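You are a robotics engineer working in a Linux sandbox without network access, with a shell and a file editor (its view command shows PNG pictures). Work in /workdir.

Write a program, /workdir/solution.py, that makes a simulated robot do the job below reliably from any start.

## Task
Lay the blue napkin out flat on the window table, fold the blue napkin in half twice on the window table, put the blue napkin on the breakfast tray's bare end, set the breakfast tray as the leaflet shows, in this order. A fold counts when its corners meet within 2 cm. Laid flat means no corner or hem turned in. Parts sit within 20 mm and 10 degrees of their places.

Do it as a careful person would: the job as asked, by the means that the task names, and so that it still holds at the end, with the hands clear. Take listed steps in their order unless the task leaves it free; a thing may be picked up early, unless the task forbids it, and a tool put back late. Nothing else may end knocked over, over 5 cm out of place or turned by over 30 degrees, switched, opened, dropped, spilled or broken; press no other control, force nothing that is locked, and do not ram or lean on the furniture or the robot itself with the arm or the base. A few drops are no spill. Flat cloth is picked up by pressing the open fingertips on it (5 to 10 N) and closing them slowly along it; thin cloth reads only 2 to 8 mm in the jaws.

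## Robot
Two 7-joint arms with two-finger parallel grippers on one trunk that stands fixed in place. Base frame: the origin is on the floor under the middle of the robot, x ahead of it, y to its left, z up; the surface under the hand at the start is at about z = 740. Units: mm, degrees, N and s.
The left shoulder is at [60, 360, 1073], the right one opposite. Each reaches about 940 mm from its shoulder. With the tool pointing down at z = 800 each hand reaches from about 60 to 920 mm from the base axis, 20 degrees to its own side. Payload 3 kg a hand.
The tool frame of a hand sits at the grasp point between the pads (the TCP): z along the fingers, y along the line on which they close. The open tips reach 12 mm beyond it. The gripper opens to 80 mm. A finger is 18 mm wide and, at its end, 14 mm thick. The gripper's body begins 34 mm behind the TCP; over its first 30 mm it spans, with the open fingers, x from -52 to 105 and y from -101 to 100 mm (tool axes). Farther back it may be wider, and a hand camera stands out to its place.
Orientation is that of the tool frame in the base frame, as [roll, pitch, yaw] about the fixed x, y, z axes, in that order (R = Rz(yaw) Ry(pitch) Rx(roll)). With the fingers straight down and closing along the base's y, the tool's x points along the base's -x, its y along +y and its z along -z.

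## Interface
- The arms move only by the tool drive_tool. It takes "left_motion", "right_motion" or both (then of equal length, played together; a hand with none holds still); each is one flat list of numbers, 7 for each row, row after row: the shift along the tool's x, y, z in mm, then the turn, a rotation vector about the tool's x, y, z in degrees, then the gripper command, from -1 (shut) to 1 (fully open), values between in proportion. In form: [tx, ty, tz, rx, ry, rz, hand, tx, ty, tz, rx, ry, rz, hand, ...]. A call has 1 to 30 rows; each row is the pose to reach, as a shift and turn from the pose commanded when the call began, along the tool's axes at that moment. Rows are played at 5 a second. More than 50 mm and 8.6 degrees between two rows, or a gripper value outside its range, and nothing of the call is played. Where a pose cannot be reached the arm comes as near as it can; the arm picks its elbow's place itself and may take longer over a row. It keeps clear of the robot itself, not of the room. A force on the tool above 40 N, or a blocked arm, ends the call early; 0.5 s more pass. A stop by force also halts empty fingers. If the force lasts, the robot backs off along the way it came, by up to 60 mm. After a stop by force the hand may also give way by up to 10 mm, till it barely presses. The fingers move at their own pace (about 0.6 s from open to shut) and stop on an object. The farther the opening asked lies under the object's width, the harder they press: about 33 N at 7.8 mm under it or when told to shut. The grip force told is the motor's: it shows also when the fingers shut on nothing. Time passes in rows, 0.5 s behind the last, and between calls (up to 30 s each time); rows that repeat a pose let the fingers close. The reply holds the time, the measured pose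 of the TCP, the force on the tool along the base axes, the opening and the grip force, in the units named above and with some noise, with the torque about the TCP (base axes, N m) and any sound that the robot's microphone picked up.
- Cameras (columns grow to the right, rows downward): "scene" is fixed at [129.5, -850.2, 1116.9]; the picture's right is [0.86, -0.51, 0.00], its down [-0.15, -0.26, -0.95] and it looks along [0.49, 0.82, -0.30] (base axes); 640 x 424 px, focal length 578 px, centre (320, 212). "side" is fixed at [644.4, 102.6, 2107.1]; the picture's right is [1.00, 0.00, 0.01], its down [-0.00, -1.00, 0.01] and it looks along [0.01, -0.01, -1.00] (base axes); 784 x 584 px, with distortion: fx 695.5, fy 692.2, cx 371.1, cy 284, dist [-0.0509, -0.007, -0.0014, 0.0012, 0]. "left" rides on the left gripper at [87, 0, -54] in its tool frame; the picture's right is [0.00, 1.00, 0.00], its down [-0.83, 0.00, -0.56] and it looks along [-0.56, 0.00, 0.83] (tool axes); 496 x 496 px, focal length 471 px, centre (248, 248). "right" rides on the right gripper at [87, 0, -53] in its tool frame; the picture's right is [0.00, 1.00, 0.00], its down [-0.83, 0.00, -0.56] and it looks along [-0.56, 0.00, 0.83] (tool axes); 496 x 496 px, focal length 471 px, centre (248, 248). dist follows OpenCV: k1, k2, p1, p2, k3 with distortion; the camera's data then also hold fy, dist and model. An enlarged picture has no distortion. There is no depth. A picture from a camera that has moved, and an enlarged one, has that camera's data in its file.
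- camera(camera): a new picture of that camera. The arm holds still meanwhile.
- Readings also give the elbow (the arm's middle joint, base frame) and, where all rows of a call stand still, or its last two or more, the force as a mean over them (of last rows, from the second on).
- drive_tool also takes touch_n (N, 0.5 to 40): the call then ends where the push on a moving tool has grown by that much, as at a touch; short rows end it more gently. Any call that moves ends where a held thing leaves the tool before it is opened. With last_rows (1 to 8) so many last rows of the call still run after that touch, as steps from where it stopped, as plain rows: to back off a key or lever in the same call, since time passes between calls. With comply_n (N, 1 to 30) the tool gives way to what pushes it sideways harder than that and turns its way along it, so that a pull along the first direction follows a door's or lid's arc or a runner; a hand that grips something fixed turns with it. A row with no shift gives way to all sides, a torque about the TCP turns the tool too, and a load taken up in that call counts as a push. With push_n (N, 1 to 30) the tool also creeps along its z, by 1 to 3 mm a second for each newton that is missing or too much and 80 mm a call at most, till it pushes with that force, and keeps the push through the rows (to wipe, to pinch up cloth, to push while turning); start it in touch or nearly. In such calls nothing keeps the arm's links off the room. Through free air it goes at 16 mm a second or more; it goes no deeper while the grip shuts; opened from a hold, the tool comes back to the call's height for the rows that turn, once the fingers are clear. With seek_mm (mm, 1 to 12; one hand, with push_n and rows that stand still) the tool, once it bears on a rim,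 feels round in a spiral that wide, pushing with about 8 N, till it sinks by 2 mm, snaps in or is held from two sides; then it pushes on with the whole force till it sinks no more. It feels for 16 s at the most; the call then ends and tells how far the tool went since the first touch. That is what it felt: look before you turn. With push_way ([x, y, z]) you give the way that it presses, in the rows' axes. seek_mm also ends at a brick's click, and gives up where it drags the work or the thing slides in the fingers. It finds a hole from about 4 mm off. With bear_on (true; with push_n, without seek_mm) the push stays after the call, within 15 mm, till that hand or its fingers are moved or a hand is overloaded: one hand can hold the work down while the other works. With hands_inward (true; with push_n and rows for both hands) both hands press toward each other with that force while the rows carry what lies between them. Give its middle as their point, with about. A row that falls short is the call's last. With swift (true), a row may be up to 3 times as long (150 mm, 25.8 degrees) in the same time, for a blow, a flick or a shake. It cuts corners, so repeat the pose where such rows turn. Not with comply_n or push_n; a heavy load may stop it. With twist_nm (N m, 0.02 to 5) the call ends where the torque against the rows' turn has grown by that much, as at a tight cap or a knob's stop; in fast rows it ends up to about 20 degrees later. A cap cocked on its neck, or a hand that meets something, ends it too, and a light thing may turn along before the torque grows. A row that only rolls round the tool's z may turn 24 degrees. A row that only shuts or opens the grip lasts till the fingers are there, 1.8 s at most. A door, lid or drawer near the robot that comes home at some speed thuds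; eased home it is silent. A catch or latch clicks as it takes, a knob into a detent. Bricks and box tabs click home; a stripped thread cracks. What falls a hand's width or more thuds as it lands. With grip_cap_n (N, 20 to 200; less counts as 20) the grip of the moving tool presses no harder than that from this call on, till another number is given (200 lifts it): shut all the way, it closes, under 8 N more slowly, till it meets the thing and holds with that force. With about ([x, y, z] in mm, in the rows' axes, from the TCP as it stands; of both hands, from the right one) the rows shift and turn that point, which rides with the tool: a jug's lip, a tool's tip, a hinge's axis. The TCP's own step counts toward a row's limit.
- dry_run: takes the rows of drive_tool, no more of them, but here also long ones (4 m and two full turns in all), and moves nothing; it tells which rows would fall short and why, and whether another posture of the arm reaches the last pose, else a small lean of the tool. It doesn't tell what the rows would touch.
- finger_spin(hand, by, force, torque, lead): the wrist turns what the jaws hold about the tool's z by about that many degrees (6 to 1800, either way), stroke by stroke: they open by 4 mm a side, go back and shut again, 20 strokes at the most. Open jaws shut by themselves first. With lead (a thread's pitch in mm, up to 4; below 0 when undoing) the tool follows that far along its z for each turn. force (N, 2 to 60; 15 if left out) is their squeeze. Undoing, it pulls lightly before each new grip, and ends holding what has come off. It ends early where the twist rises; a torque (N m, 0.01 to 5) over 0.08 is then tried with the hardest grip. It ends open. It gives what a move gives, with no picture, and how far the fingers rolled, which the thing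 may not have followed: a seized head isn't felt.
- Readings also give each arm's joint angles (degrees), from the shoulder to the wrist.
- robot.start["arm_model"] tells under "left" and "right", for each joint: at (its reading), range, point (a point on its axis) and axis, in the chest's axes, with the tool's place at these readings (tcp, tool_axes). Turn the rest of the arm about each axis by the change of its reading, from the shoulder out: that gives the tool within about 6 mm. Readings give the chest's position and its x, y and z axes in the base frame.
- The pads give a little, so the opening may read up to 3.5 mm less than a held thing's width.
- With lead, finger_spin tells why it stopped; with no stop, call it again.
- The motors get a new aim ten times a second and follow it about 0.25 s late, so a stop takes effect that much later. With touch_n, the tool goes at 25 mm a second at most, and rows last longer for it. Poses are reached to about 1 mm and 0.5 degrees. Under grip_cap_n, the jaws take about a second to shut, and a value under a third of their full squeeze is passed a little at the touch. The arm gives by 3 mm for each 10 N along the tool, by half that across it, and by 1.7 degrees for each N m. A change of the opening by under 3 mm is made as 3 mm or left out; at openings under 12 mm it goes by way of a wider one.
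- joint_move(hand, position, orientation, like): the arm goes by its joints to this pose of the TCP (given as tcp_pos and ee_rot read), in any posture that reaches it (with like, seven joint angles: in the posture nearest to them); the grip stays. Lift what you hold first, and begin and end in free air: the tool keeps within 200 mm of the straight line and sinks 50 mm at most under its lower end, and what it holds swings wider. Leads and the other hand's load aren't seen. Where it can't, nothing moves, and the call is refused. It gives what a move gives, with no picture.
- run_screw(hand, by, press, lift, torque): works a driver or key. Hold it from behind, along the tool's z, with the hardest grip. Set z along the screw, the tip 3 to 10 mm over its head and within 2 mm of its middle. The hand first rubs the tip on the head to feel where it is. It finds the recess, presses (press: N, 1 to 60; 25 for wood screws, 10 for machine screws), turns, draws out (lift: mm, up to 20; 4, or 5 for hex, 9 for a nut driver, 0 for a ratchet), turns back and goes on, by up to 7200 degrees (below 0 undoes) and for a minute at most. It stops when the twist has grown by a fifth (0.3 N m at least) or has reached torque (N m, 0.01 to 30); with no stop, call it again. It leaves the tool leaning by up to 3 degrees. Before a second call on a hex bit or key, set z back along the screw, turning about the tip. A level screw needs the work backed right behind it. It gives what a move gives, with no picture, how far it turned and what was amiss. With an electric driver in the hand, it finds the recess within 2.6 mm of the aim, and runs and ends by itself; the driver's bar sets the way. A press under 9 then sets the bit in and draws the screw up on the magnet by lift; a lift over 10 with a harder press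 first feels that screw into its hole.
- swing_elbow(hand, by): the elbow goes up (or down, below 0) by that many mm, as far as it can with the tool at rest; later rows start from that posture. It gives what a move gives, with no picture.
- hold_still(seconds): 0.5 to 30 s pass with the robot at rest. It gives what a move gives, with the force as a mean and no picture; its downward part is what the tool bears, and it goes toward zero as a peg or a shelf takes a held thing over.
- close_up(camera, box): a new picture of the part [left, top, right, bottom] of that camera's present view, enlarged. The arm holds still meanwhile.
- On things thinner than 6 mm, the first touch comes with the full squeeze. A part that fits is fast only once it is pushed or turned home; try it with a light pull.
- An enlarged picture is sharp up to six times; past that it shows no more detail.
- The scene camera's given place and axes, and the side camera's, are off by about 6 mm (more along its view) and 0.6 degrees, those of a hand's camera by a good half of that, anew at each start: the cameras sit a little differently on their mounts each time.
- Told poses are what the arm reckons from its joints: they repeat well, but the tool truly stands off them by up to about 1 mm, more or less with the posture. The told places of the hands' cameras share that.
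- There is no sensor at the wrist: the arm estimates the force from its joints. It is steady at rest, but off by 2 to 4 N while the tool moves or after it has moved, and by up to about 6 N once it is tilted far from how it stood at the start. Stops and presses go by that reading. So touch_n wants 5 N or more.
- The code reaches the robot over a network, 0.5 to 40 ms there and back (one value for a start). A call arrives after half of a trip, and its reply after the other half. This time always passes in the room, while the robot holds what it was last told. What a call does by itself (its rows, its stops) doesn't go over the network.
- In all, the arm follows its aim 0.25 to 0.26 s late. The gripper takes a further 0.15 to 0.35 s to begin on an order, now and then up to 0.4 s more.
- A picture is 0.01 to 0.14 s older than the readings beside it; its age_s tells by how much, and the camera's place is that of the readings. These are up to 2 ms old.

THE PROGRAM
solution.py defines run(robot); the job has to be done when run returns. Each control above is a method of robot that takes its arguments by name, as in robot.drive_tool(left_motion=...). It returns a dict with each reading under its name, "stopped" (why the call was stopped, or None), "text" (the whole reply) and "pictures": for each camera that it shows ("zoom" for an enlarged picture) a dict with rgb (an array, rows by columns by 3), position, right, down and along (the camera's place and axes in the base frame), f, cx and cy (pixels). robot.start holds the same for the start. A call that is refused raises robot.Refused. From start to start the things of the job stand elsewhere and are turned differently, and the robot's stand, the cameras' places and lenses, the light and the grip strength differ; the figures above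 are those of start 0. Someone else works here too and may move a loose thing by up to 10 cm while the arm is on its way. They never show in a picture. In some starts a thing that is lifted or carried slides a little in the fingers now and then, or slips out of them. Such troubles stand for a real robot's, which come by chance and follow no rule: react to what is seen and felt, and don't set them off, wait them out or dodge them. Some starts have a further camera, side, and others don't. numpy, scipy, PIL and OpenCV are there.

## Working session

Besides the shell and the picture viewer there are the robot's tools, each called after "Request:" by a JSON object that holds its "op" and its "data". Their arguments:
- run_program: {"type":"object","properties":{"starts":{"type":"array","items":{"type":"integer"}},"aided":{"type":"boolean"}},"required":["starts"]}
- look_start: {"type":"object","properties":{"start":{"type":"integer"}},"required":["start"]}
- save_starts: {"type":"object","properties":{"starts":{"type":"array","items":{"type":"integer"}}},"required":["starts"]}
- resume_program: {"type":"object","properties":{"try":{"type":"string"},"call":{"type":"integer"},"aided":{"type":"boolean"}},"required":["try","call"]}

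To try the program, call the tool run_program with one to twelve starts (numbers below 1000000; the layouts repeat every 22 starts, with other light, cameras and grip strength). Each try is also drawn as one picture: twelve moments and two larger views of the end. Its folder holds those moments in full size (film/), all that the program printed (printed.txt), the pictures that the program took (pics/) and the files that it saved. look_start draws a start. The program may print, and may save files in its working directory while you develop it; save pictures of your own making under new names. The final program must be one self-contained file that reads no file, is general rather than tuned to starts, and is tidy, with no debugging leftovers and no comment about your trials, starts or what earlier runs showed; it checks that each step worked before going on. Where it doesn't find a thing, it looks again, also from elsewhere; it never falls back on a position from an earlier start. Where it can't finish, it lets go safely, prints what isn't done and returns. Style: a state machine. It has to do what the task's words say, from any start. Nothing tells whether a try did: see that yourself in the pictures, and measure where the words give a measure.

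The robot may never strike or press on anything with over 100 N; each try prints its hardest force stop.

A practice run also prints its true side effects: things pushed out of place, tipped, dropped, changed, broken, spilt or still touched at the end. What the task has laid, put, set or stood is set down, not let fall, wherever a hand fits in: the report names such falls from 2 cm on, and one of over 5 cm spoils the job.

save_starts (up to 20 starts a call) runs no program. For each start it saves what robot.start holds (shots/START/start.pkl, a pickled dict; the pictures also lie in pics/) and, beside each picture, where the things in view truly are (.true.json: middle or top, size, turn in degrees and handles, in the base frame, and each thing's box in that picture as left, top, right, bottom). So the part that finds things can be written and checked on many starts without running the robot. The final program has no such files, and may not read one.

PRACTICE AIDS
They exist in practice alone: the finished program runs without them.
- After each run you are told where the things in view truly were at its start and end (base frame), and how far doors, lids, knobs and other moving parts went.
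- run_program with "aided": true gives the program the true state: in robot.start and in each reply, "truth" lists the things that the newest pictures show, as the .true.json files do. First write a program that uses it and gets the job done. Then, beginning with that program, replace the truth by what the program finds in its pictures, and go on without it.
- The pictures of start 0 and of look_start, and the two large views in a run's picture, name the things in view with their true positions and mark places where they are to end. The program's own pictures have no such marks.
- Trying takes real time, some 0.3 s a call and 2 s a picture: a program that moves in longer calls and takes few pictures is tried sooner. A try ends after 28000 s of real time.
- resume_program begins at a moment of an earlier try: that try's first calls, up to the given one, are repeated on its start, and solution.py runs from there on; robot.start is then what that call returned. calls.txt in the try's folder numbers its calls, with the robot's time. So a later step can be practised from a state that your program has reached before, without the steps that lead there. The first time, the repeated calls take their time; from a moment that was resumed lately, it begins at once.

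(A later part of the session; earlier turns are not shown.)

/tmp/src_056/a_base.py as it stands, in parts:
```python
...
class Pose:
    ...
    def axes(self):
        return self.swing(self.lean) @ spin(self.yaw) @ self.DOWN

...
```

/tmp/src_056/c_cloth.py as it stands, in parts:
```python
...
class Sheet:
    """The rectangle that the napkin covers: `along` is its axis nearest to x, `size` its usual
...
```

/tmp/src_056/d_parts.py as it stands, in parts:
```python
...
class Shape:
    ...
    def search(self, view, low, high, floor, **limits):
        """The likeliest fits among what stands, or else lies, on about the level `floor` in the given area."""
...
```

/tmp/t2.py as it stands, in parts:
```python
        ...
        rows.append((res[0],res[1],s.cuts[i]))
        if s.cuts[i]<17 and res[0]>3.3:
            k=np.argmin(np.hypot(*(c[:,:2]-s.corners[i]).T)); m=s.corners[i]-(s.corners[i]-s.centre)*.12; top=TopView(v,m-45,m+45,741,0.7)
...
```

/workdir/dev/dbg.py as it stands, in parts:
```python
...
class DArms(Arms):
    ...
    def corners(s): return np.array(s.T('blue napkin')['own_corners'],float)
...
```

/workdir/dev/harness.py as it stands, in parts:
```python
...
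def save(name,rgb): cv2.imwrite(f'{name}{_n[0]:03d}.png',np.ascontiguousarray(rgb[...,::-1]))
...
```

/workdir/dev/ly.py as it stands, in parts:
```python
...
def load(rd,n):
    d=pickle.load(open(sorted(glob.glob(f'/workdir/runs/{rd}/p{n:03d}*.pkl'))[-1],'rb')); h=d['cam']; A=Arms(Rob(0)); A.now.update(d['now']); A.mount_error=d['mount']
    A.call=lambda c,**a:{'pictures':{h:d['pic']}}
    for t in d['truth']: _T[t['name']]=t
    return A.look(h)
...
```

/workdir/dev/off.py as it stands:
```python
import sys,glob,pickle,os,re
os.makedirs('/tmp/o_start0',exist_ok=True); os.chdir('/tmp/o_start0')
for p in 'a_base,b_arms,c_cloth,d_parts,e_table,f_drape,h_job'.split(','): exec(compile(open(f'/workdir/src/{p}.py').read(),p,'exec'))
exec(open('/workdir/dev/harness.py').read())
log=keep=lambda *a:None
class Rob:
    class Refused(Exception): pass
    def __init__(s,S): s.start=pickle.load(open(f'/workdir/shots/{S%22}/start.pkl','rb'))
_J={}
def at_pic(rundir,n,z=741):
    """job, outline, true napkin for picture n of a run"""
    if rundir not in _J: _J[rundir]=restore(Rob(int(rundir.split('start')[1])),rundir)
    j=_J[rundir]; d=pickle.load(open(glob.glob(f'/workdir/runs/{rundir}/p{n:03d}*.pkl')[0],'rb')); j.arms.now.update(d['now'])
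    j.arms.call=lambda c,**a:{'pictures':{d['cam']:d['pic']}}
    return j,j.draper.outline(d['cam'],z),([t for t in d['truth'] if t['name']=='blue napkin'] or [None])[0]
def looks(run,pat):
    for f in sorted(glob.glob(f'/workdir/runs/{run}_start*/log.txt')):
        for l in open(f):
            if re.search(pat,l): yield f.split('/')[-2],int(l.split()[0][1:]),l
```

```bash
cd /workdir && python dev/fs.py 054,056 1 | sed 's/cuts.*| grip\(.*||\)/grip\1/' | cut -c1-150
```

```text
054 13 #116 grip -6 14 est 2 -3 back 0 -5 24 end -5 -2 0 || grip -3 -17 est 7 3 back 11 1 22 end 7 1 1
054 220 #93 grip -11 11 est -1 0 back -4 -9 25 end -7 -8 0 || grip -11 -13 est 3 -3 back 0 2 20 end -2 -2 1
054 221 #132 grip -1 10 est 0 1 back 6 -4 22 end 5 -3 1 || grip -9 -17 est 4 9 back 2 7 26 end 0 6 10
054 221 #290 grip -11 18 est 5 -2 back 3 0 20 end -2 -2 1 || grip 2 -9 est 3 -3 back 10 7 19 end 5 7 4
054 223 #77 grip -11 15 est 2 -1 back 0 -3 26 end -5 -1 2 || grip -11 -16 est 0 3 back -3 6 26 end -9 7 3
054 225 #93 grip -8 13 est 2 -1 back 0 -4 26 end -4 -4 0 || grip -12 -15 est 0 6 back -4 7 29 end -8 3 1
054 226 #206 grip -5 8 est 0 -3 back 3 -8 22 end 1 -6 0 || grip -10 -3 est -9 -1 back -10 8 18 end -13 1 2
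054 228 #77 grip -6 16 est 4 -2 back 5 -2 24 end 3 -2 1 || grip -14 -13 est 2 3 back -3 7 24 end -11 5 -1
054 229 #92 grip -6 8 est 7 -2 back 5 -6 25 end 2 -4 1 || grip 5 -18 est -3 10 back 4 4 20 end 0 3 4
056 230 #107 grip -6 7 est 4 0 back 4 -9 21 end 1 -7 -1 || grip 8 -15 est 3 3 back 15 5 15 end 16 2 1
056 230 #366 grip -1 8 est 1 -4 back 6 -9 20 end 7 -8 1 || grip 0 -17 est 7 1 back 11 -5 21 end 10 -7 1
056 230 #654 grip -4 14 est 9 -3 back 11 -1 22 end 8 -4 1 || grip -4 -12 est 6 1 back 9 0 13 end 5 -2 -6
056 231 #351 grip 7 6 est 0 -3 back 9 -10 15 end 10 -10 1 || grip -2 -11 est 2 2 back 6 4 21 end 10 0 20
056 231 #479 grip -2 20 est 3 -11 back 2 0 16 end 4 1 3 || grip 4 -10 est 3 3 back 11 4 18 end 10 4 -1
056 231 #582 grip -6 21 est 3 -3 back 2 4 22 end -2 3 3 || grip -1 0 est -3 2 back 1 16 19 end 0 16 3
056 232 #99 grip 0 -14 est 0 -1 back 7 -31 21 end 4 -16 1 || grip -12 -16 est 6 3 back 3 4 28 end -1 3 5
056 234 #275 grip -5 14 est 9 -4 back 8 -1 24 end 5 -3 8 || grip -9 -15 est 4 9 back 2 5 25 end -2 2 6
056 237 #161 grip -7 9 est 2 1 back 0 -8 25 end -3 -5 0 || grip -6 -21 est 0 4 back -1 1 25 end -5 1 3
056 238 #270 grip -8 21 est 6 -3 back 5 4 26 end 3 2 8 || grip -3 1 est 0 4 back 3 21 22 end 0 18 -1
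056 238 #531 grip 0 20 est 2 -6 back 8 -2 20 end 1 -1 4 || grip 2 -4 est 3 -1 back 11 11 17 end 9 11 -3
056 240 #95 grip -9 10 est 2 -2 back 1 -8 25 end -1 -5 0 || grip -4 -13 est 0 3 back 3 6 21 end 2 3 1Traceback (most recent call last):
  File "/workdir/dev/fs.py", line 16, in <module>
    est=[np.array([float(x) for x in re.search(r'corner \w+ ([-\d ]+) tip',x).group(1).split()]) for x in L[:i] if ' corner ' in x][-2:]
                                     ^^^^^^^^^^^^^^^^^^^^^^^^^^^^^^^^^^^^^^^^^^^^^^
AttributeError: 'NoneType' object has no attribute 'group'
```

```bash
cd /workdir && cat > /tmp/t3.py <<'EOF'
exec(open('/workdir/dev/off.py').read())
def C(l):
    m=re.search(r'\| (.*) open',l); return np.array([[float(x) for x in c.split()] for c in m.group(1).split(',')])
ways=np.array([(-1,-1),(1,-1),(1,1),(-1,1)]); R=[]
for run in '051 053 054 056'.split():
  for f in sorted(glob.glob(f'/workdir/runs/{run}_start*/log.txt')):
    rd=f.split('/')[-2]; L=open(f).read().split('\n')
    for i,l in enumerate(L):
        if ' back L[' not in l: continue
        cl=[x for x in L[:i] if ' clamped ' in x][-1]; nx=[x for x in L[i:] if ' LOOK ' in x]; pv=[x for x in L[:i] if ' LOOK ' in x][-1]
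        if not nx: continue
        k=int(nx[0].split()[3])
        try: j,o,t=at_pic(rd,int(pv.split()[0][1:]))
        except Exception: continue
        s=Sheet(o); c0,c1,c2=C(cl),C(l),C(nx[0]); H,H1=([np.array([float(x) for x in m.split()]) for m in re.findall(r'\[([-\d ]+)\|',q)] for q in (cl,l))
        est=[np.array([float(x) for x in re.search(r'corner \w+ ([-\d ]+) tip',x).group(1).split()]) for x in L[:i] if re.search(r's corner (left|right)',x)][-2:]
        o_=np.argsort(c0[:,0]); near=o_[:2][np.argsort(-c0[o_[:2],1])]; far=o_[2:][np.argsort(-c0[o_[2:],1])]; tc=np.array(t['own_corners'],float)
        for h,ci in ((0,3),(1,0)):
            if k==2 and h==1: continue
            P=s.local*ways[ci]; d=P.sum(1); box=P[d>d.max()-22].max(0)*ways[ci]; tip=P[np.argmax(d)]*ways[ci]; rc=s.corners[ci]@s.axes.T
            n=[near[h]] if k==1 else near; fa=[far[h]] if k==1 else far; sg=np.array([1,1-2*h])
            R.append((k,h,*((tip-rc)*sg),*((box-rc)*sg),*((tc[n,:2].mean(0)@s.axes.T-rc)*sg),*((c0[n,:2].mean(0)-H[h][:2])*sg),*((c2[n,:2].mean(0)-H1[h][:2])*sg),*((c2[fa,:2].mean(0)-est[h])*sg),*((c2[n,:2].mean(0)-c2[fa,:2].mean(0))*sg),s.size[1],int(run),*((est[h]-H1[h][:2])*sg)))
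np.save('/tmp/R.npy',np.array(R))
EOF
python /tmp/t3.py; python - <<'EOF'
import numpy as np
R=np.load('/tmp/R.npy'); N=dict(tip=2,box=4,true=6,grip=8,land=10,lying=12,err=14,aim=18)
for k in (1,2):
    r=R[R[:,0]==k]; print('fold',k,len(r))
    for n,c in N.items(): print(' ',n,'mean',r[:,c:c+2].mean(0).round(1),'sd',r[:,c:c+2].std(0).round(1))
    for tgt in ('grip','land','err'):
        for src in ('tip','box','true'):
            out=[]
            for a in (0,1):
                x,y=r[:,N[src]+a],r[:,N[tgt]+a]; p=np.polyfit(x,y,1); out.append(f"{p[0]:.2f}x{p[1]:+.1f} sd {np.std(y-np.polyval(p,x)):.1f}")
            print('  ',tgt,'~',src,out)
EOF
sed -i 's/if s.cuts\[i\]<17 and res\[0\]>3.3/if 11<s.flaws[i]<18/' /tmp/t2.py; python /tmp/t2.py 056
```

```text
fold 1 84
  tip mean [ 3.  -1.9] sd [2.4 3.3]
  box mean [0.9 0.7] sd [2.1 2.5]
  true mean [-0.3 -0.5] sd [3.4 4. ]
  grip mean [-4.4 12.2] sd [5.9 5.9]
  land mean [-7.1 14.2] sd [5.3 5. ]
  lying mean [-3.8  4. ] sd [4.4 5.6]
  err mean [ 1.3 -3.5] sd [6.7 5.3]
  aim mean [-4.6 13.7] sd [1.4 4.2]
   grip ~ tip ['1.18x-8.0 sd 5.2', '0.90x+13.9 sd 5.1']
   grip ~ box ['1.06x-5.4 sd 5.4', '0.78x+11.6 sd 5.6']
   grip ~ true ['1.04x-4.0 sd 4.6', '0.89x+12.7 sd 4.7']
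   land ~ tip ['1.17x-10.7 sd 4.5', '0.84x+15.8 sd 4.2']
   land ~ box ['1.24x-8.2 sd 4.6', '0.62x+13.8 sd 4.7']
   land ~ true ['0.99x-6.8 sd 4.0', '0.81x+14.7 sd 3.8']
   err ~ tip ['1.34x-2.8 sd 5.9', '0.71x-2.2 sd 4.7']
   err ~ box ['1.15x+0.2 sd 6.2', '0.70x-4.0 sd 5.0']
   err ~ true ['1.17x+1.7 sd 5.4', '0.56x-3.2 sd 4.8']
fold 2 31
  tip mean [ 2.  -0.8] sd [2.9 2.2]
  box mean [-0.6  0.4] sd [2.3 2. ]
  true mean [-1.1 -1. ] sd [3.2 3.1]
  grip mean [-5.5 15. ] sd [3.3 4.1]
  land mean [-12.8  16.8] sd [4.2 4.4]
  lying mean [-3.2  0.5] sd [3.9 2.9]
  err mean [-1.3  2. ] sd [5.1 6.2]
  aim mean [-8.3 14.4] sd [1.2 3.9]
   grip ~ tip ['0.02x-5.5 sd 3.3', '0.53x+15.5 sd 4.0']
   grip ~ box ['-0.41x-5.7 sd 3.2', '0.60x+14.8 sd 3.9']
   grip ~ true ['0.63x-4.8 sd 2.6', '1.15x+16.2 sd 2.1']
   land ~ tip ['0.06x-12.9 sd 4.2', '0.64x+17.4 sd 4.1']
   land ~ box ['-0.36x-13.0 sd 4.1', '0.60x+16.6 sd 4.2']
   land ~ true ['0.46x-12.3 sd 4.0', '1.19x+18.0 sd 2.4']
   err ~ tip ['0.25x-1.8 sd 5.1', '0.61x+2.5 sd 6.0']
   err ~ box ['-0.02x-1.3 sd 5.1', '0.84x+1.7 sd 5.9']
   err ~ true ['0.90x-0.3 sd 4.2', '1.11x+3.1 sd 5.1']
152 30 [3.56400052 5.58215856 8.4700958 ] [ 4.26137906  6.28603046 10.50861193]
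```

View /workdir/view/a.png

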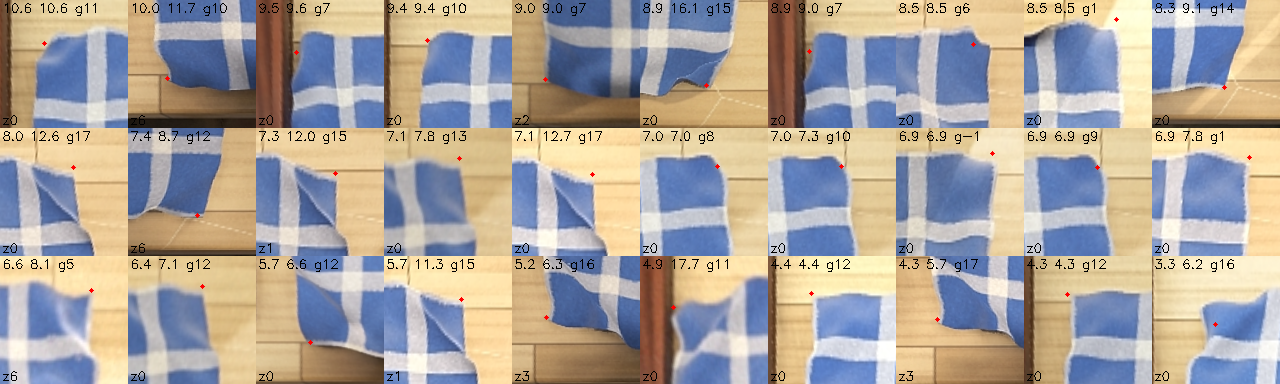

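```bash
cd /workdir; wc -l src/*.py; cat src/f_drape.py
```

```text
   231 src/a_base.py
   219 src/b_arms.py
   152 src/c_cloth.py
   200 src/d_parts.py
   454 src/e_table.py
   506 src/f_drape.py
   313 src/h_job.py
  2075 total


# ---------------------------------------------------------------- handling the napkin

class Pair:
    """Both hands as they hold the napkin, to be moved as one."""

    def __init__(self, arms, slack):
        self.poses = {hand: arms.pose(hand) for hand in HANDS}
        left, right = (self.poses[hand].p for hand in HANDS)
        self.middle, self.span = (left + right) / 2, norm(left - right) - slack
        self.angle = 90 + wrap(azimuth(left - right) - 90)

    def station(self, middle, angle=90.0, lean=0.0):
        """Their poses about a new middle, with the line between them turned to `angle`."""
        spread = heading(angle) * min(16.0, max(0.0, 270 - self.span) / 4)
        return {hand: Pose(middle + at(heading(angle) * SIDE[hand] * self.span / 2, 0), pose.yaw + angle - self.angle,
                           vec(lean, 0) - SIDE[hand] * spread) for hand, pose in self.poses.items()}

    def swing(self, height, middle, angle=90.0, lean=0.0):
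        """The stations that rise to `height` over the table and then lead to that middle and angle."""
        start = at(self.middle, TABLE + height)
        return [self.station(start + (middle - start) * t, self.angle + (angle - self.angle) * t, lean * t)
                for t in np.linspace(0, 1, 7)]


class Clamp:
    """One hand or both as they hold the napkin's near hem by its faces, the cameras outward. The
    fingers point well to the outside of the forearm, so that the wrist turns over the same way each time."""

    OVERHANG = 27.0

    def __init__(self, place, hands, width):
        self.half = (width / 2 - 15) * (len(hands) - 1)
        play = 0.35 * max(0.0, CLOTH - width)
        self.origin = vec(place.edge, place.lane - np.clip(place.lane, -play, play), TABLE)
        forearms = {hand: place.arms.bearing(hand, self.point(-220, SIDE[hand] * self.half)) for hand in hands}
        self.inward = {hand: np.clip(-SIDE[hand] * forearms[hand] - 28, -17, 6 * (0 < self.half < 100)) for hand in hands}

    def point(self, x, y):
        return self.origin[:2] + (x, y)

    def station(self, x, z, tilt, outward=0.0):
        """Their poses `x` from the table's edge and `z` over its top, the fingers tilted ahead by `tilt`."""
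        poses = {}
        for hand, inward in self.inward.items():
            upright = Pose((0, 0, 0), -90 * SIDE[hand], (0, SIDE[hand] * (outward - inward)))
            p = self.origin + (x - abs(inward) / 8, SIDE[hand] * self.half, z)
            poses[hand] = Pose.from_axes(p, Pose.swing((tilt, 0)) @ upright.axes, upright.yaw)
        return poses


class Draper:
    """Pinches, lays out, folds and carries the napkin."""

    PRESS = 8.0
    JAWS, INSET = 48.0, 11.0
    PINCHES = ((JAWS, 0, PRESS), (34, 0, 10), (44, 30, 10), (44, -30, 10))

    def __init__(self, workplace):
        self.place, self.arms = workplace, workplace.arms
        self.misses = []

    def point(self, x, y, z):
        """A point given from the table's front edge, the middle of its free part and its top."""
        return vec(self.place.edge + x, self.place.lane + y, TABLE + z)

    def look(self, hand):
        """A picture with the crockery left out."""
        view = self.arms.look(hand)
        for thing in self.place.others():
            view.hide(thing.place + (1.25 if thing.shape is BOWL else 1.1) * (thing.points() - thing.place))
        return view

    def outline(self, hand, z=TABLE + 1):
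        place, view = self.place, self.look(hand)
        outline = Outline(view, (place.edge - 3, place.middle - 270), (place.far + 30, place.tray.high[1] + 20), z)
        keep(outline, view) #D
        return outline

    def overview(self):
        """The napkin's outline, seen from over the free part of the table or else from over the tray."""
        self.place.withdraw(*HANDS, left=Pose(self.point(15, 10, 380)))
        try:
            outline = self.outline("left")
            if not self.place.tray.covers(outline.points.mean(0)):
                return outline
        except Setback:
            pass
        return self.tray_view()

    def tray_view(self):
        self.place.withdraw(*HANDS)
        return self.outline("left", Tray.FLOOR + 3)

    def watch(self):
        """The right hand's view of what trails from the left hand."""
        self.place.withdraw("right", right=Pose(self.point(15, -30, 360)))
        return self.outline("right")

    def stances(self, hand, point, closing, opening, turn=0.0):
        """The poses, best first and with their costs, in which level fingertips close along `closing`
        at the point, and from which the hand can still turn by `turn` degrees."""
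        arms, place, found = self.arms, self.place, []
        bearing = arms.bearing(hand, point)
        for yaw, slant in itertools.product(azimuth(closing) + np.arange(-450, 451, 180), np.arange(-40, 41, 4)):
            pose = Pose(at(point, place.floor(point) + 15), yaw, heading(yaw) * slant)
            pressed = pose.moved(6 * pose.axes[:, 2])
            if arms.reachable(hand, pressed) and all(arms.can_roll(hand, Pose(pose.p, yaw + turn + play)) for play in (-15, 15)):
                room = place.clearance(pose, np.linspace(0, opening, 3), place.others())
                if room > 4:
                    roll = abs(yaw + turn / 2 - bearing + 45 * SIDE[hand])
                    found.append((max(0, 14 - room) ** 2 / 14 + 0.005 * slant ** 2 + 0.01 * roll, pose))
        return sorted(found, key=lambda choice: choice[0])

    def best_pair(self, lefts, rights):
        """The cheapest of the stances of both hands that keep clear of each other, or None."""
        for (_, left), (_, right) in sorted(itertools.product(lefts, rights), key=lambda pair: pair[0][0] + pair[1][0]):
            if self.arms.apart(left, right):
                return {"left": left, "right": right}
        return None

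    def touch_down(self, poses, opening, force):
        arms = self.arms
        self.place.approach({hand: pose.raised(50) for hand, pose in poses.items()}, opening)
        arms.move({hand: [pose] for hand, pose in poses.items()}, speed=150)
        if any(norm(arms.pose(hand).p - pose.p) > 9 for hand, pose in poses.items()):
            raise Setback("a hand has not come down on the napkin")
        for rows in (4, 3):
            arms.grip(list(poses), [opening] * rows, push_n=force)
            if min(arms.force(hand)[2] for hand in poses) > force - 2:
                break

    def pinch(self, poses, opening, toward=None, force=PRESS):
        """Presses the open fingertips on the cloth and shuts them; with `toward`, the finger on that
        side stays where it is. Tells whether all the hands hold cloth."""
        arms = self.arms
        self.touch_down(poses, opening, force)
        widths = np.linspace(opening, 0, 5)[1:]
        shifts = {hand: at(toward[hand], 0) if toward else np.zeros(3) for hand in poses}
        rows = {hand: [arms.pose(hand).moved(shifts[hand] * (opening - width) / 2) for width in widths] for hand in poses}
        arms.play(rows, {hand: list(widths) for hand in poses}, push_n=force)
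        arms.move({hand: [arms.pose(hand).raised(25)] for hand in poses}, speed=120, ease=0)
        log('pinched', opening, hands(), cloth()) #D
        return self.holds(*poses)

    def holds(self, *hands):
        return all(self.arms.opening[hand] == 0 and self.arms.width(hand) > 0.6 for hand in hands)

    def carry(self, stations, speed=200.0, ease=1, dwell=0):
        """Takes the napkin through the stations, each a pose for every hand that holds it."""
        arms, hands = self.arms, list(stations[0])
        rows = arms.rows_along({hand: [station[hand] for station in stations] for hand in hands}, speed, ease)
        rows = {hand: poses + poses[-1:] * dwell for hand, poses in rows.items()}
        for _ in range(3):
            stop = arms.play(rows, {hand: [0] * len(rows[hand]) for hand in hands})
            if not self.holds(*hands):
                raise Setback("the napkin has slipped out")
            if not stop:
                return
            reached = np.argmin([norm(pose.p - arms.pose(hands[0]).p) for pose in rows[hands[0]]])
            rows = {hand: poses[reached:] for hand, poses in rows.items()}
        raise Setback(f"the napkin has not come along: {stop}")

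    def let_go(self, *hands, opening=40):
        self.arms.grip(hands, [opening / 2, opening])
        self.arms.move({hand: [self.arms.pose(hand).raised(60)] for hand in hands})

    def put_down(self):
        """Lays down whatever the hands still hold, on the free part of the table."""
        arms, holder = self.arms, next((hand for hand in HANDS if self.holds(hand)), None)
        if holder is None:
            return
        here = arms.pose(holder)
        if here.p[2] < TABLE + 60 and here.p[0] > self.place.edge + 20:
            self.let_go(*HANDS)
            return
        arms.grip([OTHER[holder]], [40])
        self.place.withdraw(OTHER[holder])
        route = [Pose(self.point(320, 85 * SIDE[holder], 45), -30 * SIDE[holder])]
        if here.p[0] < self.place.edge + 200:
            route = [Pose(at(here.p + (20, 0, 0), TABLE + 420), here.yaw, (0, 10 * SIDE[holder])), Pose(self.point(40, 0, 400), route[0].yaw)] + route
        arms.move({holder: route})
        self.let_go(holder)

    def pinch_point(self, spot, opening=JAWS):
        return spot.point + spot.inward * (self.INSET + opening / 2)

    def pinch_rim(self, hand, spots, turn=0.0):
        """Pinches the rim at the first of the spots that the hand can get at, in a way that has not
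        missed there before; gives that spot, or None after a miss."""
        for spot, (way, (opening, skew, force)) in itertools.product(spots, enumerate(self.PINCHES)):
            if any(way == missed_way and norm(spot.point - missed) < 25 for missed_way, missed in self.misses):
                continue
            skewed = Spot(spot.point + spot.inward * abs(skew) / 6, heading(azimuth(spot.inward) + skew))
            for _, pose in self.stances(hand, self.pinch_point(skewed, opening), skewed.inward, opening, turn):
                if self.arms.apart(**{hand: pose, OTHER[hand]: self.arms.pose(OTHER[hand])}):
                    held = self.pinch({hand: pose}, opening, {hand: skewed.inward}, force)
                    self.misses = [] if held else self.misses + [(way, spot.point)]
                    return spot if held else None
        self.misses = []
        raise Setback("no place on the napkin's rim can be pinched")

    def draw_out(self):
        """Hangs the napkin from the left hand and draws it over the table's edge, so that a corner trails."""
        self.place.withdraw("right")
        here = self.arms.pose("left")
        route = [here.raised(100), Pose(self.point(95, 0, 470), (here.yaw - 90) / 2, (15, -10)),
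                 Pose(self.point(-75, -20, 455), -90), Pose(self.point(-75, -20, 290), -90),
                 Pose(self.point(135, 0, 270), -70), Pose(self.point(326, 215, 135), -40, (10, -25))]
        self.carry([{"left": pose} for pose in route[:2]], ease=2)
        self.carry([{"left": pose} for pose in route[2:]])

    def trailing_tip(self, outline):
        """The point of the outline farthest from the left hand, and its distance."""
        held = self.arms.pose("left").p
        offsets = outline.points - held[:2]
        tip = outline.points[np.argmax(np.hypot(*offsets.T) * (offsets @ vec(0.6, 0.8) < 0))]
        return tip, norm(at(tip, TABLE) - held)

    def side_spots(self, outline, tip):
        """Spots on the hems that run from the trailing corner, those farthest up first."""
        held = self.arms.pose("left").p[:2]
        right_side, choices = -across(unit(held - tip)), []
        for hem in outline.hems():
            start, end = sorted((hem.left, hem.right), key=lambda point: norm(point - tip))
            along = unit(end - start)
            if norm(start - tip) < 35:
                choices += [(reach + 40 * (along @ right_side > 0), Spot(start + along * reach + hem.inward * 10, -along))
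                            for reach in np.arange(hem.length - 5, 85, -30)]
        rim = outline.rim[outline.sure]
        for point in rim[np.abs(np.hypot(*(rim - tip).T) - 75) < 0.7]:
            aside, inward = (point - tip) @ right_side, outline.spot(point, 18).inward
            back = across(inward) * np.sign(across(inward) @ (tip - point))
            choices.append((abs(aside) + 15 * (aside > 0), Spot(point + inward * 11 - back * 33, back)))
        return [spot for _, spot in sorted(choices, key=lambda choice: -choice[0]) if spot.point[0] > self.place.edge + 20]

    def open_up(self):
        """Draws the napkin over the table's edge with both hands and lets go with the right, so that
        a neighbour of the corner in the left hand trails."""
        arms, pair = self.arms, Pair(self.arms, slack=8)
        self.carry(pair.swing(130, self.point(60, 0, 310)), ease=2, dwell=1)
        end = pair.station(self.point(296, 0, 75), lean=15)
        self.carry([pair.station(self.point(x, 0, z)) for x, z in ((-45, 300), (-45, 80), (110, 75))] + [end], 180)
        log('opened', hands(), cloth()) #D
        arms.grip(["right"], [20, 40])
        left = Pose(end["left"].p + vec(5, 20, 35), end["left"].yaw, (10, -28))
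        arms.move({"right": [arms.pose("right").raised(70)], "left": [left]})

    def neighbour_spots(self, outline):
        """The tips that may be corners next to the one in the left hand, the likeliest first."""
        held = self.arms.pose("left").p
        tips = [(abs(norm(at(tip.point, TABLE) - held) - 285), tip) for tip in outline.tips()
                if tip.point[0] < held[0] - 110 and outline.wedge(tip.point)[0] < 130]
        log('neighbours', [(I(t.point), round(norm(at(t.point, TABLE) - held))) for _, t in tips]) #D
        return [tip for miss, tip in sorted(tips, key=lambda choice: choice[0]) if miss < 60]

    def take_hem(self, outline, hem):
        """Pinches both ends of the near or the far hem, at a corner along its diagonal if that can be
        done; tells whether the hands can get at them."""
        along, choices, inward = unit(hem.left - hem.right), {hand: [] for hand in HANDS}, {}
        shares = (1.0, 0.5, 0.0) if hem.length > 280 else (0.4, 0.0)
        for (hand, end), share in itertools.product(zip(HANDS, (hem.left, hem.right)), shares):
            slant = share * np.clip((180 - outline.wedge(end)[0]) / 90, 0, 1)
            spot = Spot(end - along * SIDE[hand] * 13 * (1 - slant), unit(hem.inward - along * SIDE[hand] * slant))
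            for cost, pose in self.stances(hand, self.pinch_point(spot), spot.inward, self.JAWS, wrap(90 - azimuth(along))):
                choices[hand].append((cost + 4 * (1 - share), pose))
                inward[pose] = spot.inward
< truncated lines 278-279 >
...elf.pinch(poses, self.JAWS, {hand: inward[pose] for hand, pose in poses.items()}):
            raise Setback("the pinch has missed the napkin")
        return bool(poses)

    def hang(self, middle, lean):
        """Lifts the napkin with both hands and draws them apart till the hem between them is all but taut."""
        arms, pair, pulls = self.arms, Pair(self.arms, slack=14), []
        self.carry(pair.swing(130, middle, lean=lean), ease=2)
        while pair.span < CLOTH - 30 and not (len(pulls) > 1 and pulls[-1] - min(pulls) > 2.5):
            pair.span += 10
            self.carry([pair.station(middle, lean=lean)], ease=0, dwell=2)
            pulls.append((arms.force("right")[1] - arms.force("left")[1]) / 2)
        pair.span -= 8
        log('taut', round(pair.span), np.round(pulls, 1), hands(), cloth()) #D
        return pair

    def lay_away(self):
        """Draws the napkin by its far hem over the table's edge and lays it down."""
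        pair = self.hang(self.point(110, 0, 345), 0)
        self.carry([pair.station(self.point(x, 0, z)) for x, z in ((-55, 335), (-55, 170), (125, 100), (303, 28))], speed=170)
        log('laid away', hands(), cloth()) #D
        self.let_go(*HANDS)

    def lay_toward(self):
        """Lays the napkin from the far side, and leaves the held hem hanging over the table's edge."""
        pair = self.hang(self.point(200, 0, 345), 15)
        self.carry([pair.station(self.point(x, 0, z), lean=lean) for x, z, lean in
                    ((346, 330, 38), (341, 295, 38), (91, 55, 10), (-19, 28, 0))], speed=150)
        log('laid toward', hands(), cloth()) #D
        self.let_go(*HANDS)

    def slide(self, hem):
        """Presses on the napkin near its far hem and draws it from the table's edge to the middle."""
        arms, place, choices, ways = self.arms, self.place, {hand: [] for hand in HANDS}, {}
        along, middle = unit(hem.left - hem.right), (hem.left + hem.right) / 2
        for hand, depth, angle in itertools.product(HANDS, (50, 80, 110), range(0, 180, 20)):
            aside = SIDE[hand] * min(hem.length / 2 - 12, 120)
            goal = self.point(CLOTH + 17 - depth, aside, 0)
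            way = at(goal[:2] - middle - along * aside - hem.inward * depth, 0)
            for cost, pose in self.stances(hand, goal, heading(angle), 0)[:3]:
                if all(place.clearance(pose.moved(-way * t), [0], place.others()) > 5 for t in (0.3, 0.6, 1)):
                    choices[hand].append((cost + depth / 15, pose))
                    ways[pose] = way
        ends = self.best_pair(*choices.values())
        if ends is None:
            raise Setback("the hands cannot get at the napkin's far hem")
        log('slide', [I([*(p.p - ways[p]), p.yaw, *p.lean]) for p in ends.values()]) #D
        self.touch_down({hand: end.moved(-ways[end]) for hand, end in ends.items()}, 0, 10)
        count = int(max(norm(ways[end]) for end in ends.values()) / 14) + 1
        rows = {hand: [arms.pose(hand).moved(ways[end] * (i + 1) / count) for i in range(count)] for hand, end in ends.items()}
        arms.play(rows, dict.fromkeys(HANDS, [0] * count), push_n=10)
        log('slid', hands(), cloth()) #D
        arms.move({hand: [arms.pose(hand).raised(50)] for hand in HANDS})

    def smooth(self, sheet, index):
        """One hand holds the near hem down while the other strokes along it, out over a corner that is turned over."""
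        arms, corner = self.arms, sheet.corners[index]
        hand = "left" if corner[1] > sheet.centre[1] else "right"
        anchor, outward = OTHER[hand], across(sheet.along) * SIDE[hand]
        end, length = corner + sheet.along * 20 - outward * 4, 1.5 * sheet.cuts[index] + 35
        way = at(outward * length, 0)
        stances = {hand: [(cost, pose.moved(-way)) for cost, pose in self.stances(hand, end, sheet.along, 0)],
                   anchor: self.stances(anchor, end - outward * (CLOTH - 20), sheet.along, 0)}
        poses = self.best_pair(stances["left"], stances["right"])
        if poses is None:
            raise Setback("the hands cannot get at the napkin's corner")
        self.touch_down(poses, 0, 4)
        arms.grip([anchor], [0] * 5, push_n=16, bear_on=True)
        here = arms.pose(hand)
        arms.play({hand: [here.moved(way * t) for t in np.linspace(0, 1, 13)[1:]]}, {hand: [0] * 12}, push_n=4)
        log('stroked', hands(), cloth()) #D
        for lifted in (hand, anchor):
            arms.move({lifted: [arms.pose(lifted).raised(50)]})

    def shove(self, sheet, spots, goal, angle):
        """Presses fingertips on the napkin, at `spots` given in its own axes from its middle, then slides
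        the middle to `goal` and turns it by `angle`. A single hand does so with open jaws."""
        arms, place, opening, ease = self.arms, self.place, 80 * (len(spots) == 1), 1 + abs(angle) / 90

        def course(hand, end, count):
            return [Pose(at(goal + (sheet.centre - goal) * (1 - t) ** ease + spin(angle * t)[:2, :2] @ (spots[hand] @ sheet.axes), end.p[2]),
                         end.yaw - angle * (1 - t), end.lean) for t in np.linspace(0, 1, count)]

        def feasible(hand, end):
            return all(arms.reachable(hand, pose.moved(6 * pose.axes[:, 2])) and place.clearance(pose, [opening], place.others()) > 4
                       for pose in course(hand, end, 4)[:-1])

        choices = []
        for hand, spot in spots.items():
            point = goal + spin(angle)[:2, :2] @ (spot @ sheet.axes)
            stances = [stance for way in range(0, 180, 90 if opening else 30)
                       for stance in self.stances(hand, point, heading(way), opening, -angle)[::1 if opening else 2]]
            choices.append([(cost, course(hand, end, 4)) for cost, end in stances if feasible(hand, end)])
        for choice in sorted(itertools.product(*choices), key=lambda choice: sum(cost for cost, _ in choice)):
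            courses = dict(zip(spots, (poses for _, poses in choice)))
            if opening or all(map(arms.apart, courses["left"], courses["right"])):
                break
        else:
            raise Setback("the hands cannot get at the napkin")
        log('shove', [I([*c[0].p, c[0].yaw, *c[0].lean]) for c in courses.values()]) #D
        self.touch_down({hand: poses[0] for hand, poses in courses.items()}, opening, self.PRESS)
        count = 2 + int(max(abs(angle) / 6.5, *(norm(poses[-1].p - poses[0].p) / 11 for poses in courses.values())))
        rows = {hand: [pose.moved(arms.pose(hand).p - poses[0].p) for pose in course(hand, poses[-1], count + 1)[1:]]
                for hand, poses in courses.items()}
        arms.play(rows, dict.fromkeys(spots, [opening] * count), push_n=self.PRESS)
        log('shoved', hands(), cloth()) #D
        arms.move({hand: [arms.pose(hand).raised(50)] for hand in spots})

    def pat(self, hand, point, closings, opening):
        stances = [stance for closing in closings for stance in self.stances(hand, point, closing, opening)]
        if stances:
            self.touch_down({hand: min(stances, key=lambda stance: stance[0])[1]}, opening, 20)
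            self.arms.move({hand: [self.arms.pose(hand).raised(50)]})

    def crease(self, sheet, hands):
        """Presses the new fold flat along its length, and the corners that have been brought together."""
        half = sheet.size / 2
        for hand in hands:
            self.place.withdraw(OTHER[hand])
            for inset in (56, 100):
                self.pat(hand, sheet.centre + (half - (8, inset)) * (1, SIDE[hand]) @ sheet.axes, [across(sheet.along)], 74)
            self.pat(hand, sheet.centre + (half - (15, 18)) * (-1, SIDE[hand]) @ sheet.axes, [across(sheet.along), sheet.along], 0)
        log('creased', globals()['hands'](), cloth()) #D

    @staticmethod
    def grip_spots(sheet):
        """Where to press on the napkin, in its own axes, to slide it over the table's edge or back."""
        near = Clamp.OVERHANG + 27 - sheet.size[0] / 2
        if sheet.size[1] > 250:
            return {hand: vec(near, SIDE[hand] * 110) for hand in HANDS}
        return {"left": vec(85, 57), "right": vec(near, -57)} if sheet.size[0] > 250 else {"left": vec(near, 0)}

    def pull_in(self, sheet):
        """Slides a folded napkin that hangs over the table's edge back onto the table."""
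        self.shove(sheet, self.grip_spots(sheet), sheet.centre + (50, 0), -azimuth(sheet.along))

    def turn(self, sheet):
        """Turns the strip till its length points away from the robot."""
        spots = {"left": vec(-55, 90), "right": vec(55, -125)}
        self.shove(sheet, spots, self.point(185, 0, 0)[:2], -90 - azimuth(sheet.along))

    def turn_round(self, sheet):
        """Turns the folded napkin till its last fold, which is stiff enough to carry it by, faces the robot."""
        goal = vec(self.place.edge + 128, sheet.centre[1])
        self.shove(sheet, {"left": vec(0, 0)}, goal, 180 - azimuth(sheet.along))

    def clamp(self, sheet, hands):
        """Slides the near hem out over the table's edge, scoops it up with the lower fingers and takes it
        by its faces: at its ends with two hands, at its middle with one."""
        arms, clamp = self.arms, Clamp(self.place, hands, sheet.size[1])
        self.shove(sheet, self.grip_spots(sheet), clamp.point(sheet.size[0] / 2 - Clamp.OVERHANG, 0), -azimuth(sheet.along))

        def route(*stops):
            return {hand: [clamp.station(*stop)[hand] for stop in stops] for hand in hands}

        self.place.approach({hand: Pose(self.point(40, 190 * SIDE[hand] * (len(hands) - 1), 250), -60 * SIDE[hand]) for hand in hands}, 44)
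        aside = max(0.0, 145 - clamp.half) * (len(hands) - 1)
        for hand, pose in clamp.station(40, 230, 70, aside / 5).items():
            entry = pose.moved(vec(0, SIDE[hand] * aside, 0))
            if not (arms.swing(hand, entry, level=True) or arms.swing(hand, entry.moved(vec(20, 30 * SIDE[hand], 30)), level=True)):
                raise Setback("a hand finds no way to the table's edge")
        if arms.move(route((-55, 90, 85), (-55, -12, 85)), opening=dict.fromkeys(hands, 44)) or arms.move(
                route((-17, -12, 85)), speed=100) or arms.move(
                route((-20, 0, 85), (-25, 12, 85), (-27, 23, 85), (-26, 27, 85), (-17, 24, 85)), speed=50, ease=0):
            for hand in 2 * list(hands):
                arms.move({hand: route((-70, -12, 85))[hand]}, speed=60)
            raise Setback("a hand has met something at the table's edge")
        widths = np.array([44, 36, 27, 18, 9, 0, 0])
        arms.play(route(*((-17, 2 + width / 2, 85) for width in widths[:-1])), dict.fromkeys(hands, widths[1:]))
        log('clamped', globals()['hands'](), cloth()) #D
        if not self.holds(*hands) or max(map(arms.width, hands)) > 5.5:
            self.unclamp(*hands)
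            raise Setback("the jaws have not got the hem flat")
        return clamp

    def unclamp(self, *hands):
        """Lifts the upper fingers off the hem and draws the lower ones out from under it."""
        arms, poses = self.arms, {hand: self.arms.pose(hand) for hand in hands}
        upward = {hand: pose.axes[:, 1] * np.sign(pose.axes[2, 1]) for hand, pose in poses.items()}
        arms.play({hand: [poses[hand].moved(upward[hand] * rise) for rise in (0, 4, 8, 10)] for hand in hands},
                  dict.fromkeys(hands, [14, 20, 20, 20]))
        lean = poses[hands[0]].lean[0]
        back, rise = vec(-np.sign(lean), 0, 0), vec(0, 0, 1)
        shifts = (36 * back + 40 * np.cos(np.radians(abs(lean) + 20)) * rise, 50 * back + 80 * rise)
        arms.move({hand: [arms.pose(hand).moved(shift) for shift in shifts] for hand in hands}, speed=120)
        self.place.untwist(*hands)

    def see_corner(self, hand, expected):
        """Where the hems of the lying layer meet, near the robot on that hand's side."""
        view, outward = self.look(hand), vec(-1, SIDE[hand])
        middle = expected - 20 * outward
        outline = Outline(view, (self.place.edge - 1, middle[1] - 65), middle + 65, TABLE + 1)
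        keep(outline, view) #D
        tip = outline.points[np.argmax(outline.points @ outward)]
        rim, corner = (tip - outline.rim[outline.sure]) * outward, np.zeros(2)
        for axis in (0, 1, 0):
            hem = rim[(np.abs(rim[:, 1 - axis] - 28) < 22) & (np.abs(rim[:, axis]) < 0.3 * rim[:, 1 - axis] + 8)]
            if len(hem) > 20:
                corner[axis] = np.polyval(np.polyfit(hem[:, 1 - axis], hem[:, axis], 1), corner[1 - axis])
        log('corner', hand, I(tip - corner * outward), 'tip', I(tip), 'expected', I(expected)) #D
        return tip - corner * outward

    def fold(self, sheet):
        """Lifts the napkin by its near hem, draws it over the table's edge till half of it lies on the
        table, and brings the held corners back onto the lying ones."""
        clamp = self.clamp(sheet, HANDS)
        self.carry([clamp.station(*stop) for stop in ((-10, 40, 75), (20, 150, 50, 7), (30, 220, 28, 7), (40, 345, 0))], ease=2)
        stops, reach = [(-55, 335), (-55, 170), (100, 130)], 304
        for _ in range(2):
            self.carry([clamp.station(x, z, 0) for x, z in stops + [(reach, 97)]], 170)
            log('dragged', hands(), cloth()) #D
            self.carry([clamp.station(205, 135, 0), clamp.station(105, 85, -18)], 110)
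            log('over', hands(), cloth()) #D
            marks = [clamp.point(0, SIDE[hand] * sheet.size[1] / 2) for hand in HANDS]
            depths, asides = np.transpose([self.see_corner(hand, mark + (25, 0)) - mark for hand, mark in zip(HANDS, marks)])
            if depths.min() > 12:
                break
            stops, reach = [(205, 135)], reach + min(22, 40 - depths.max())
        settling = (4.5, 0) if sheet.size[1] > 250 else (8.5, -2.5)
        aside = vec(0, settling[1] + (asides.mean() if np.ptp(asides) < 20 else min(asides, key=abs)), 0)
        depths = np.minimum(depths + settling[0], 52)
        self.carry([{hand: clamp.station(depth, 22, 50)[hand].moved(aside) for hand, depth in zip(HANDS, depths)}], 90)
        log('back', hands(), cloth()) #D
        self.unclamp(*HANDS)

    def shift(self, sheet, goal):
        """Carries the folded napkin by its near hem to the tray and draws it over the table's edge and
        the tray's rim, so that all layers trail, till its middle is at `goal`."""
        clamp = self.clamp(sheet, ["left"])
        self.carry([clamp.station(*stop) for stop in ((-10, 35, 75), (20, 120, 50, 12), (15, 190, 22, 12), (-50, 195, 0))], 150)
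        end, aside = goal - clamp.origin[:2]
        stations = [{"left": clamp.station(*stop)["left"].moved(vec(0, aside, 0))}
                    for stop in ((-55, 90, 0), (-10, 75, 0), (50, 70, -10), (130, 55, -18), (end + 60, 33, -22))]
        self.carry(stations[:1], 130, dwell=2)
        self.carry(stations[1:], 130)
        log('shift laid', hands(), cloth()) #D
        self.unclamp("left")
```

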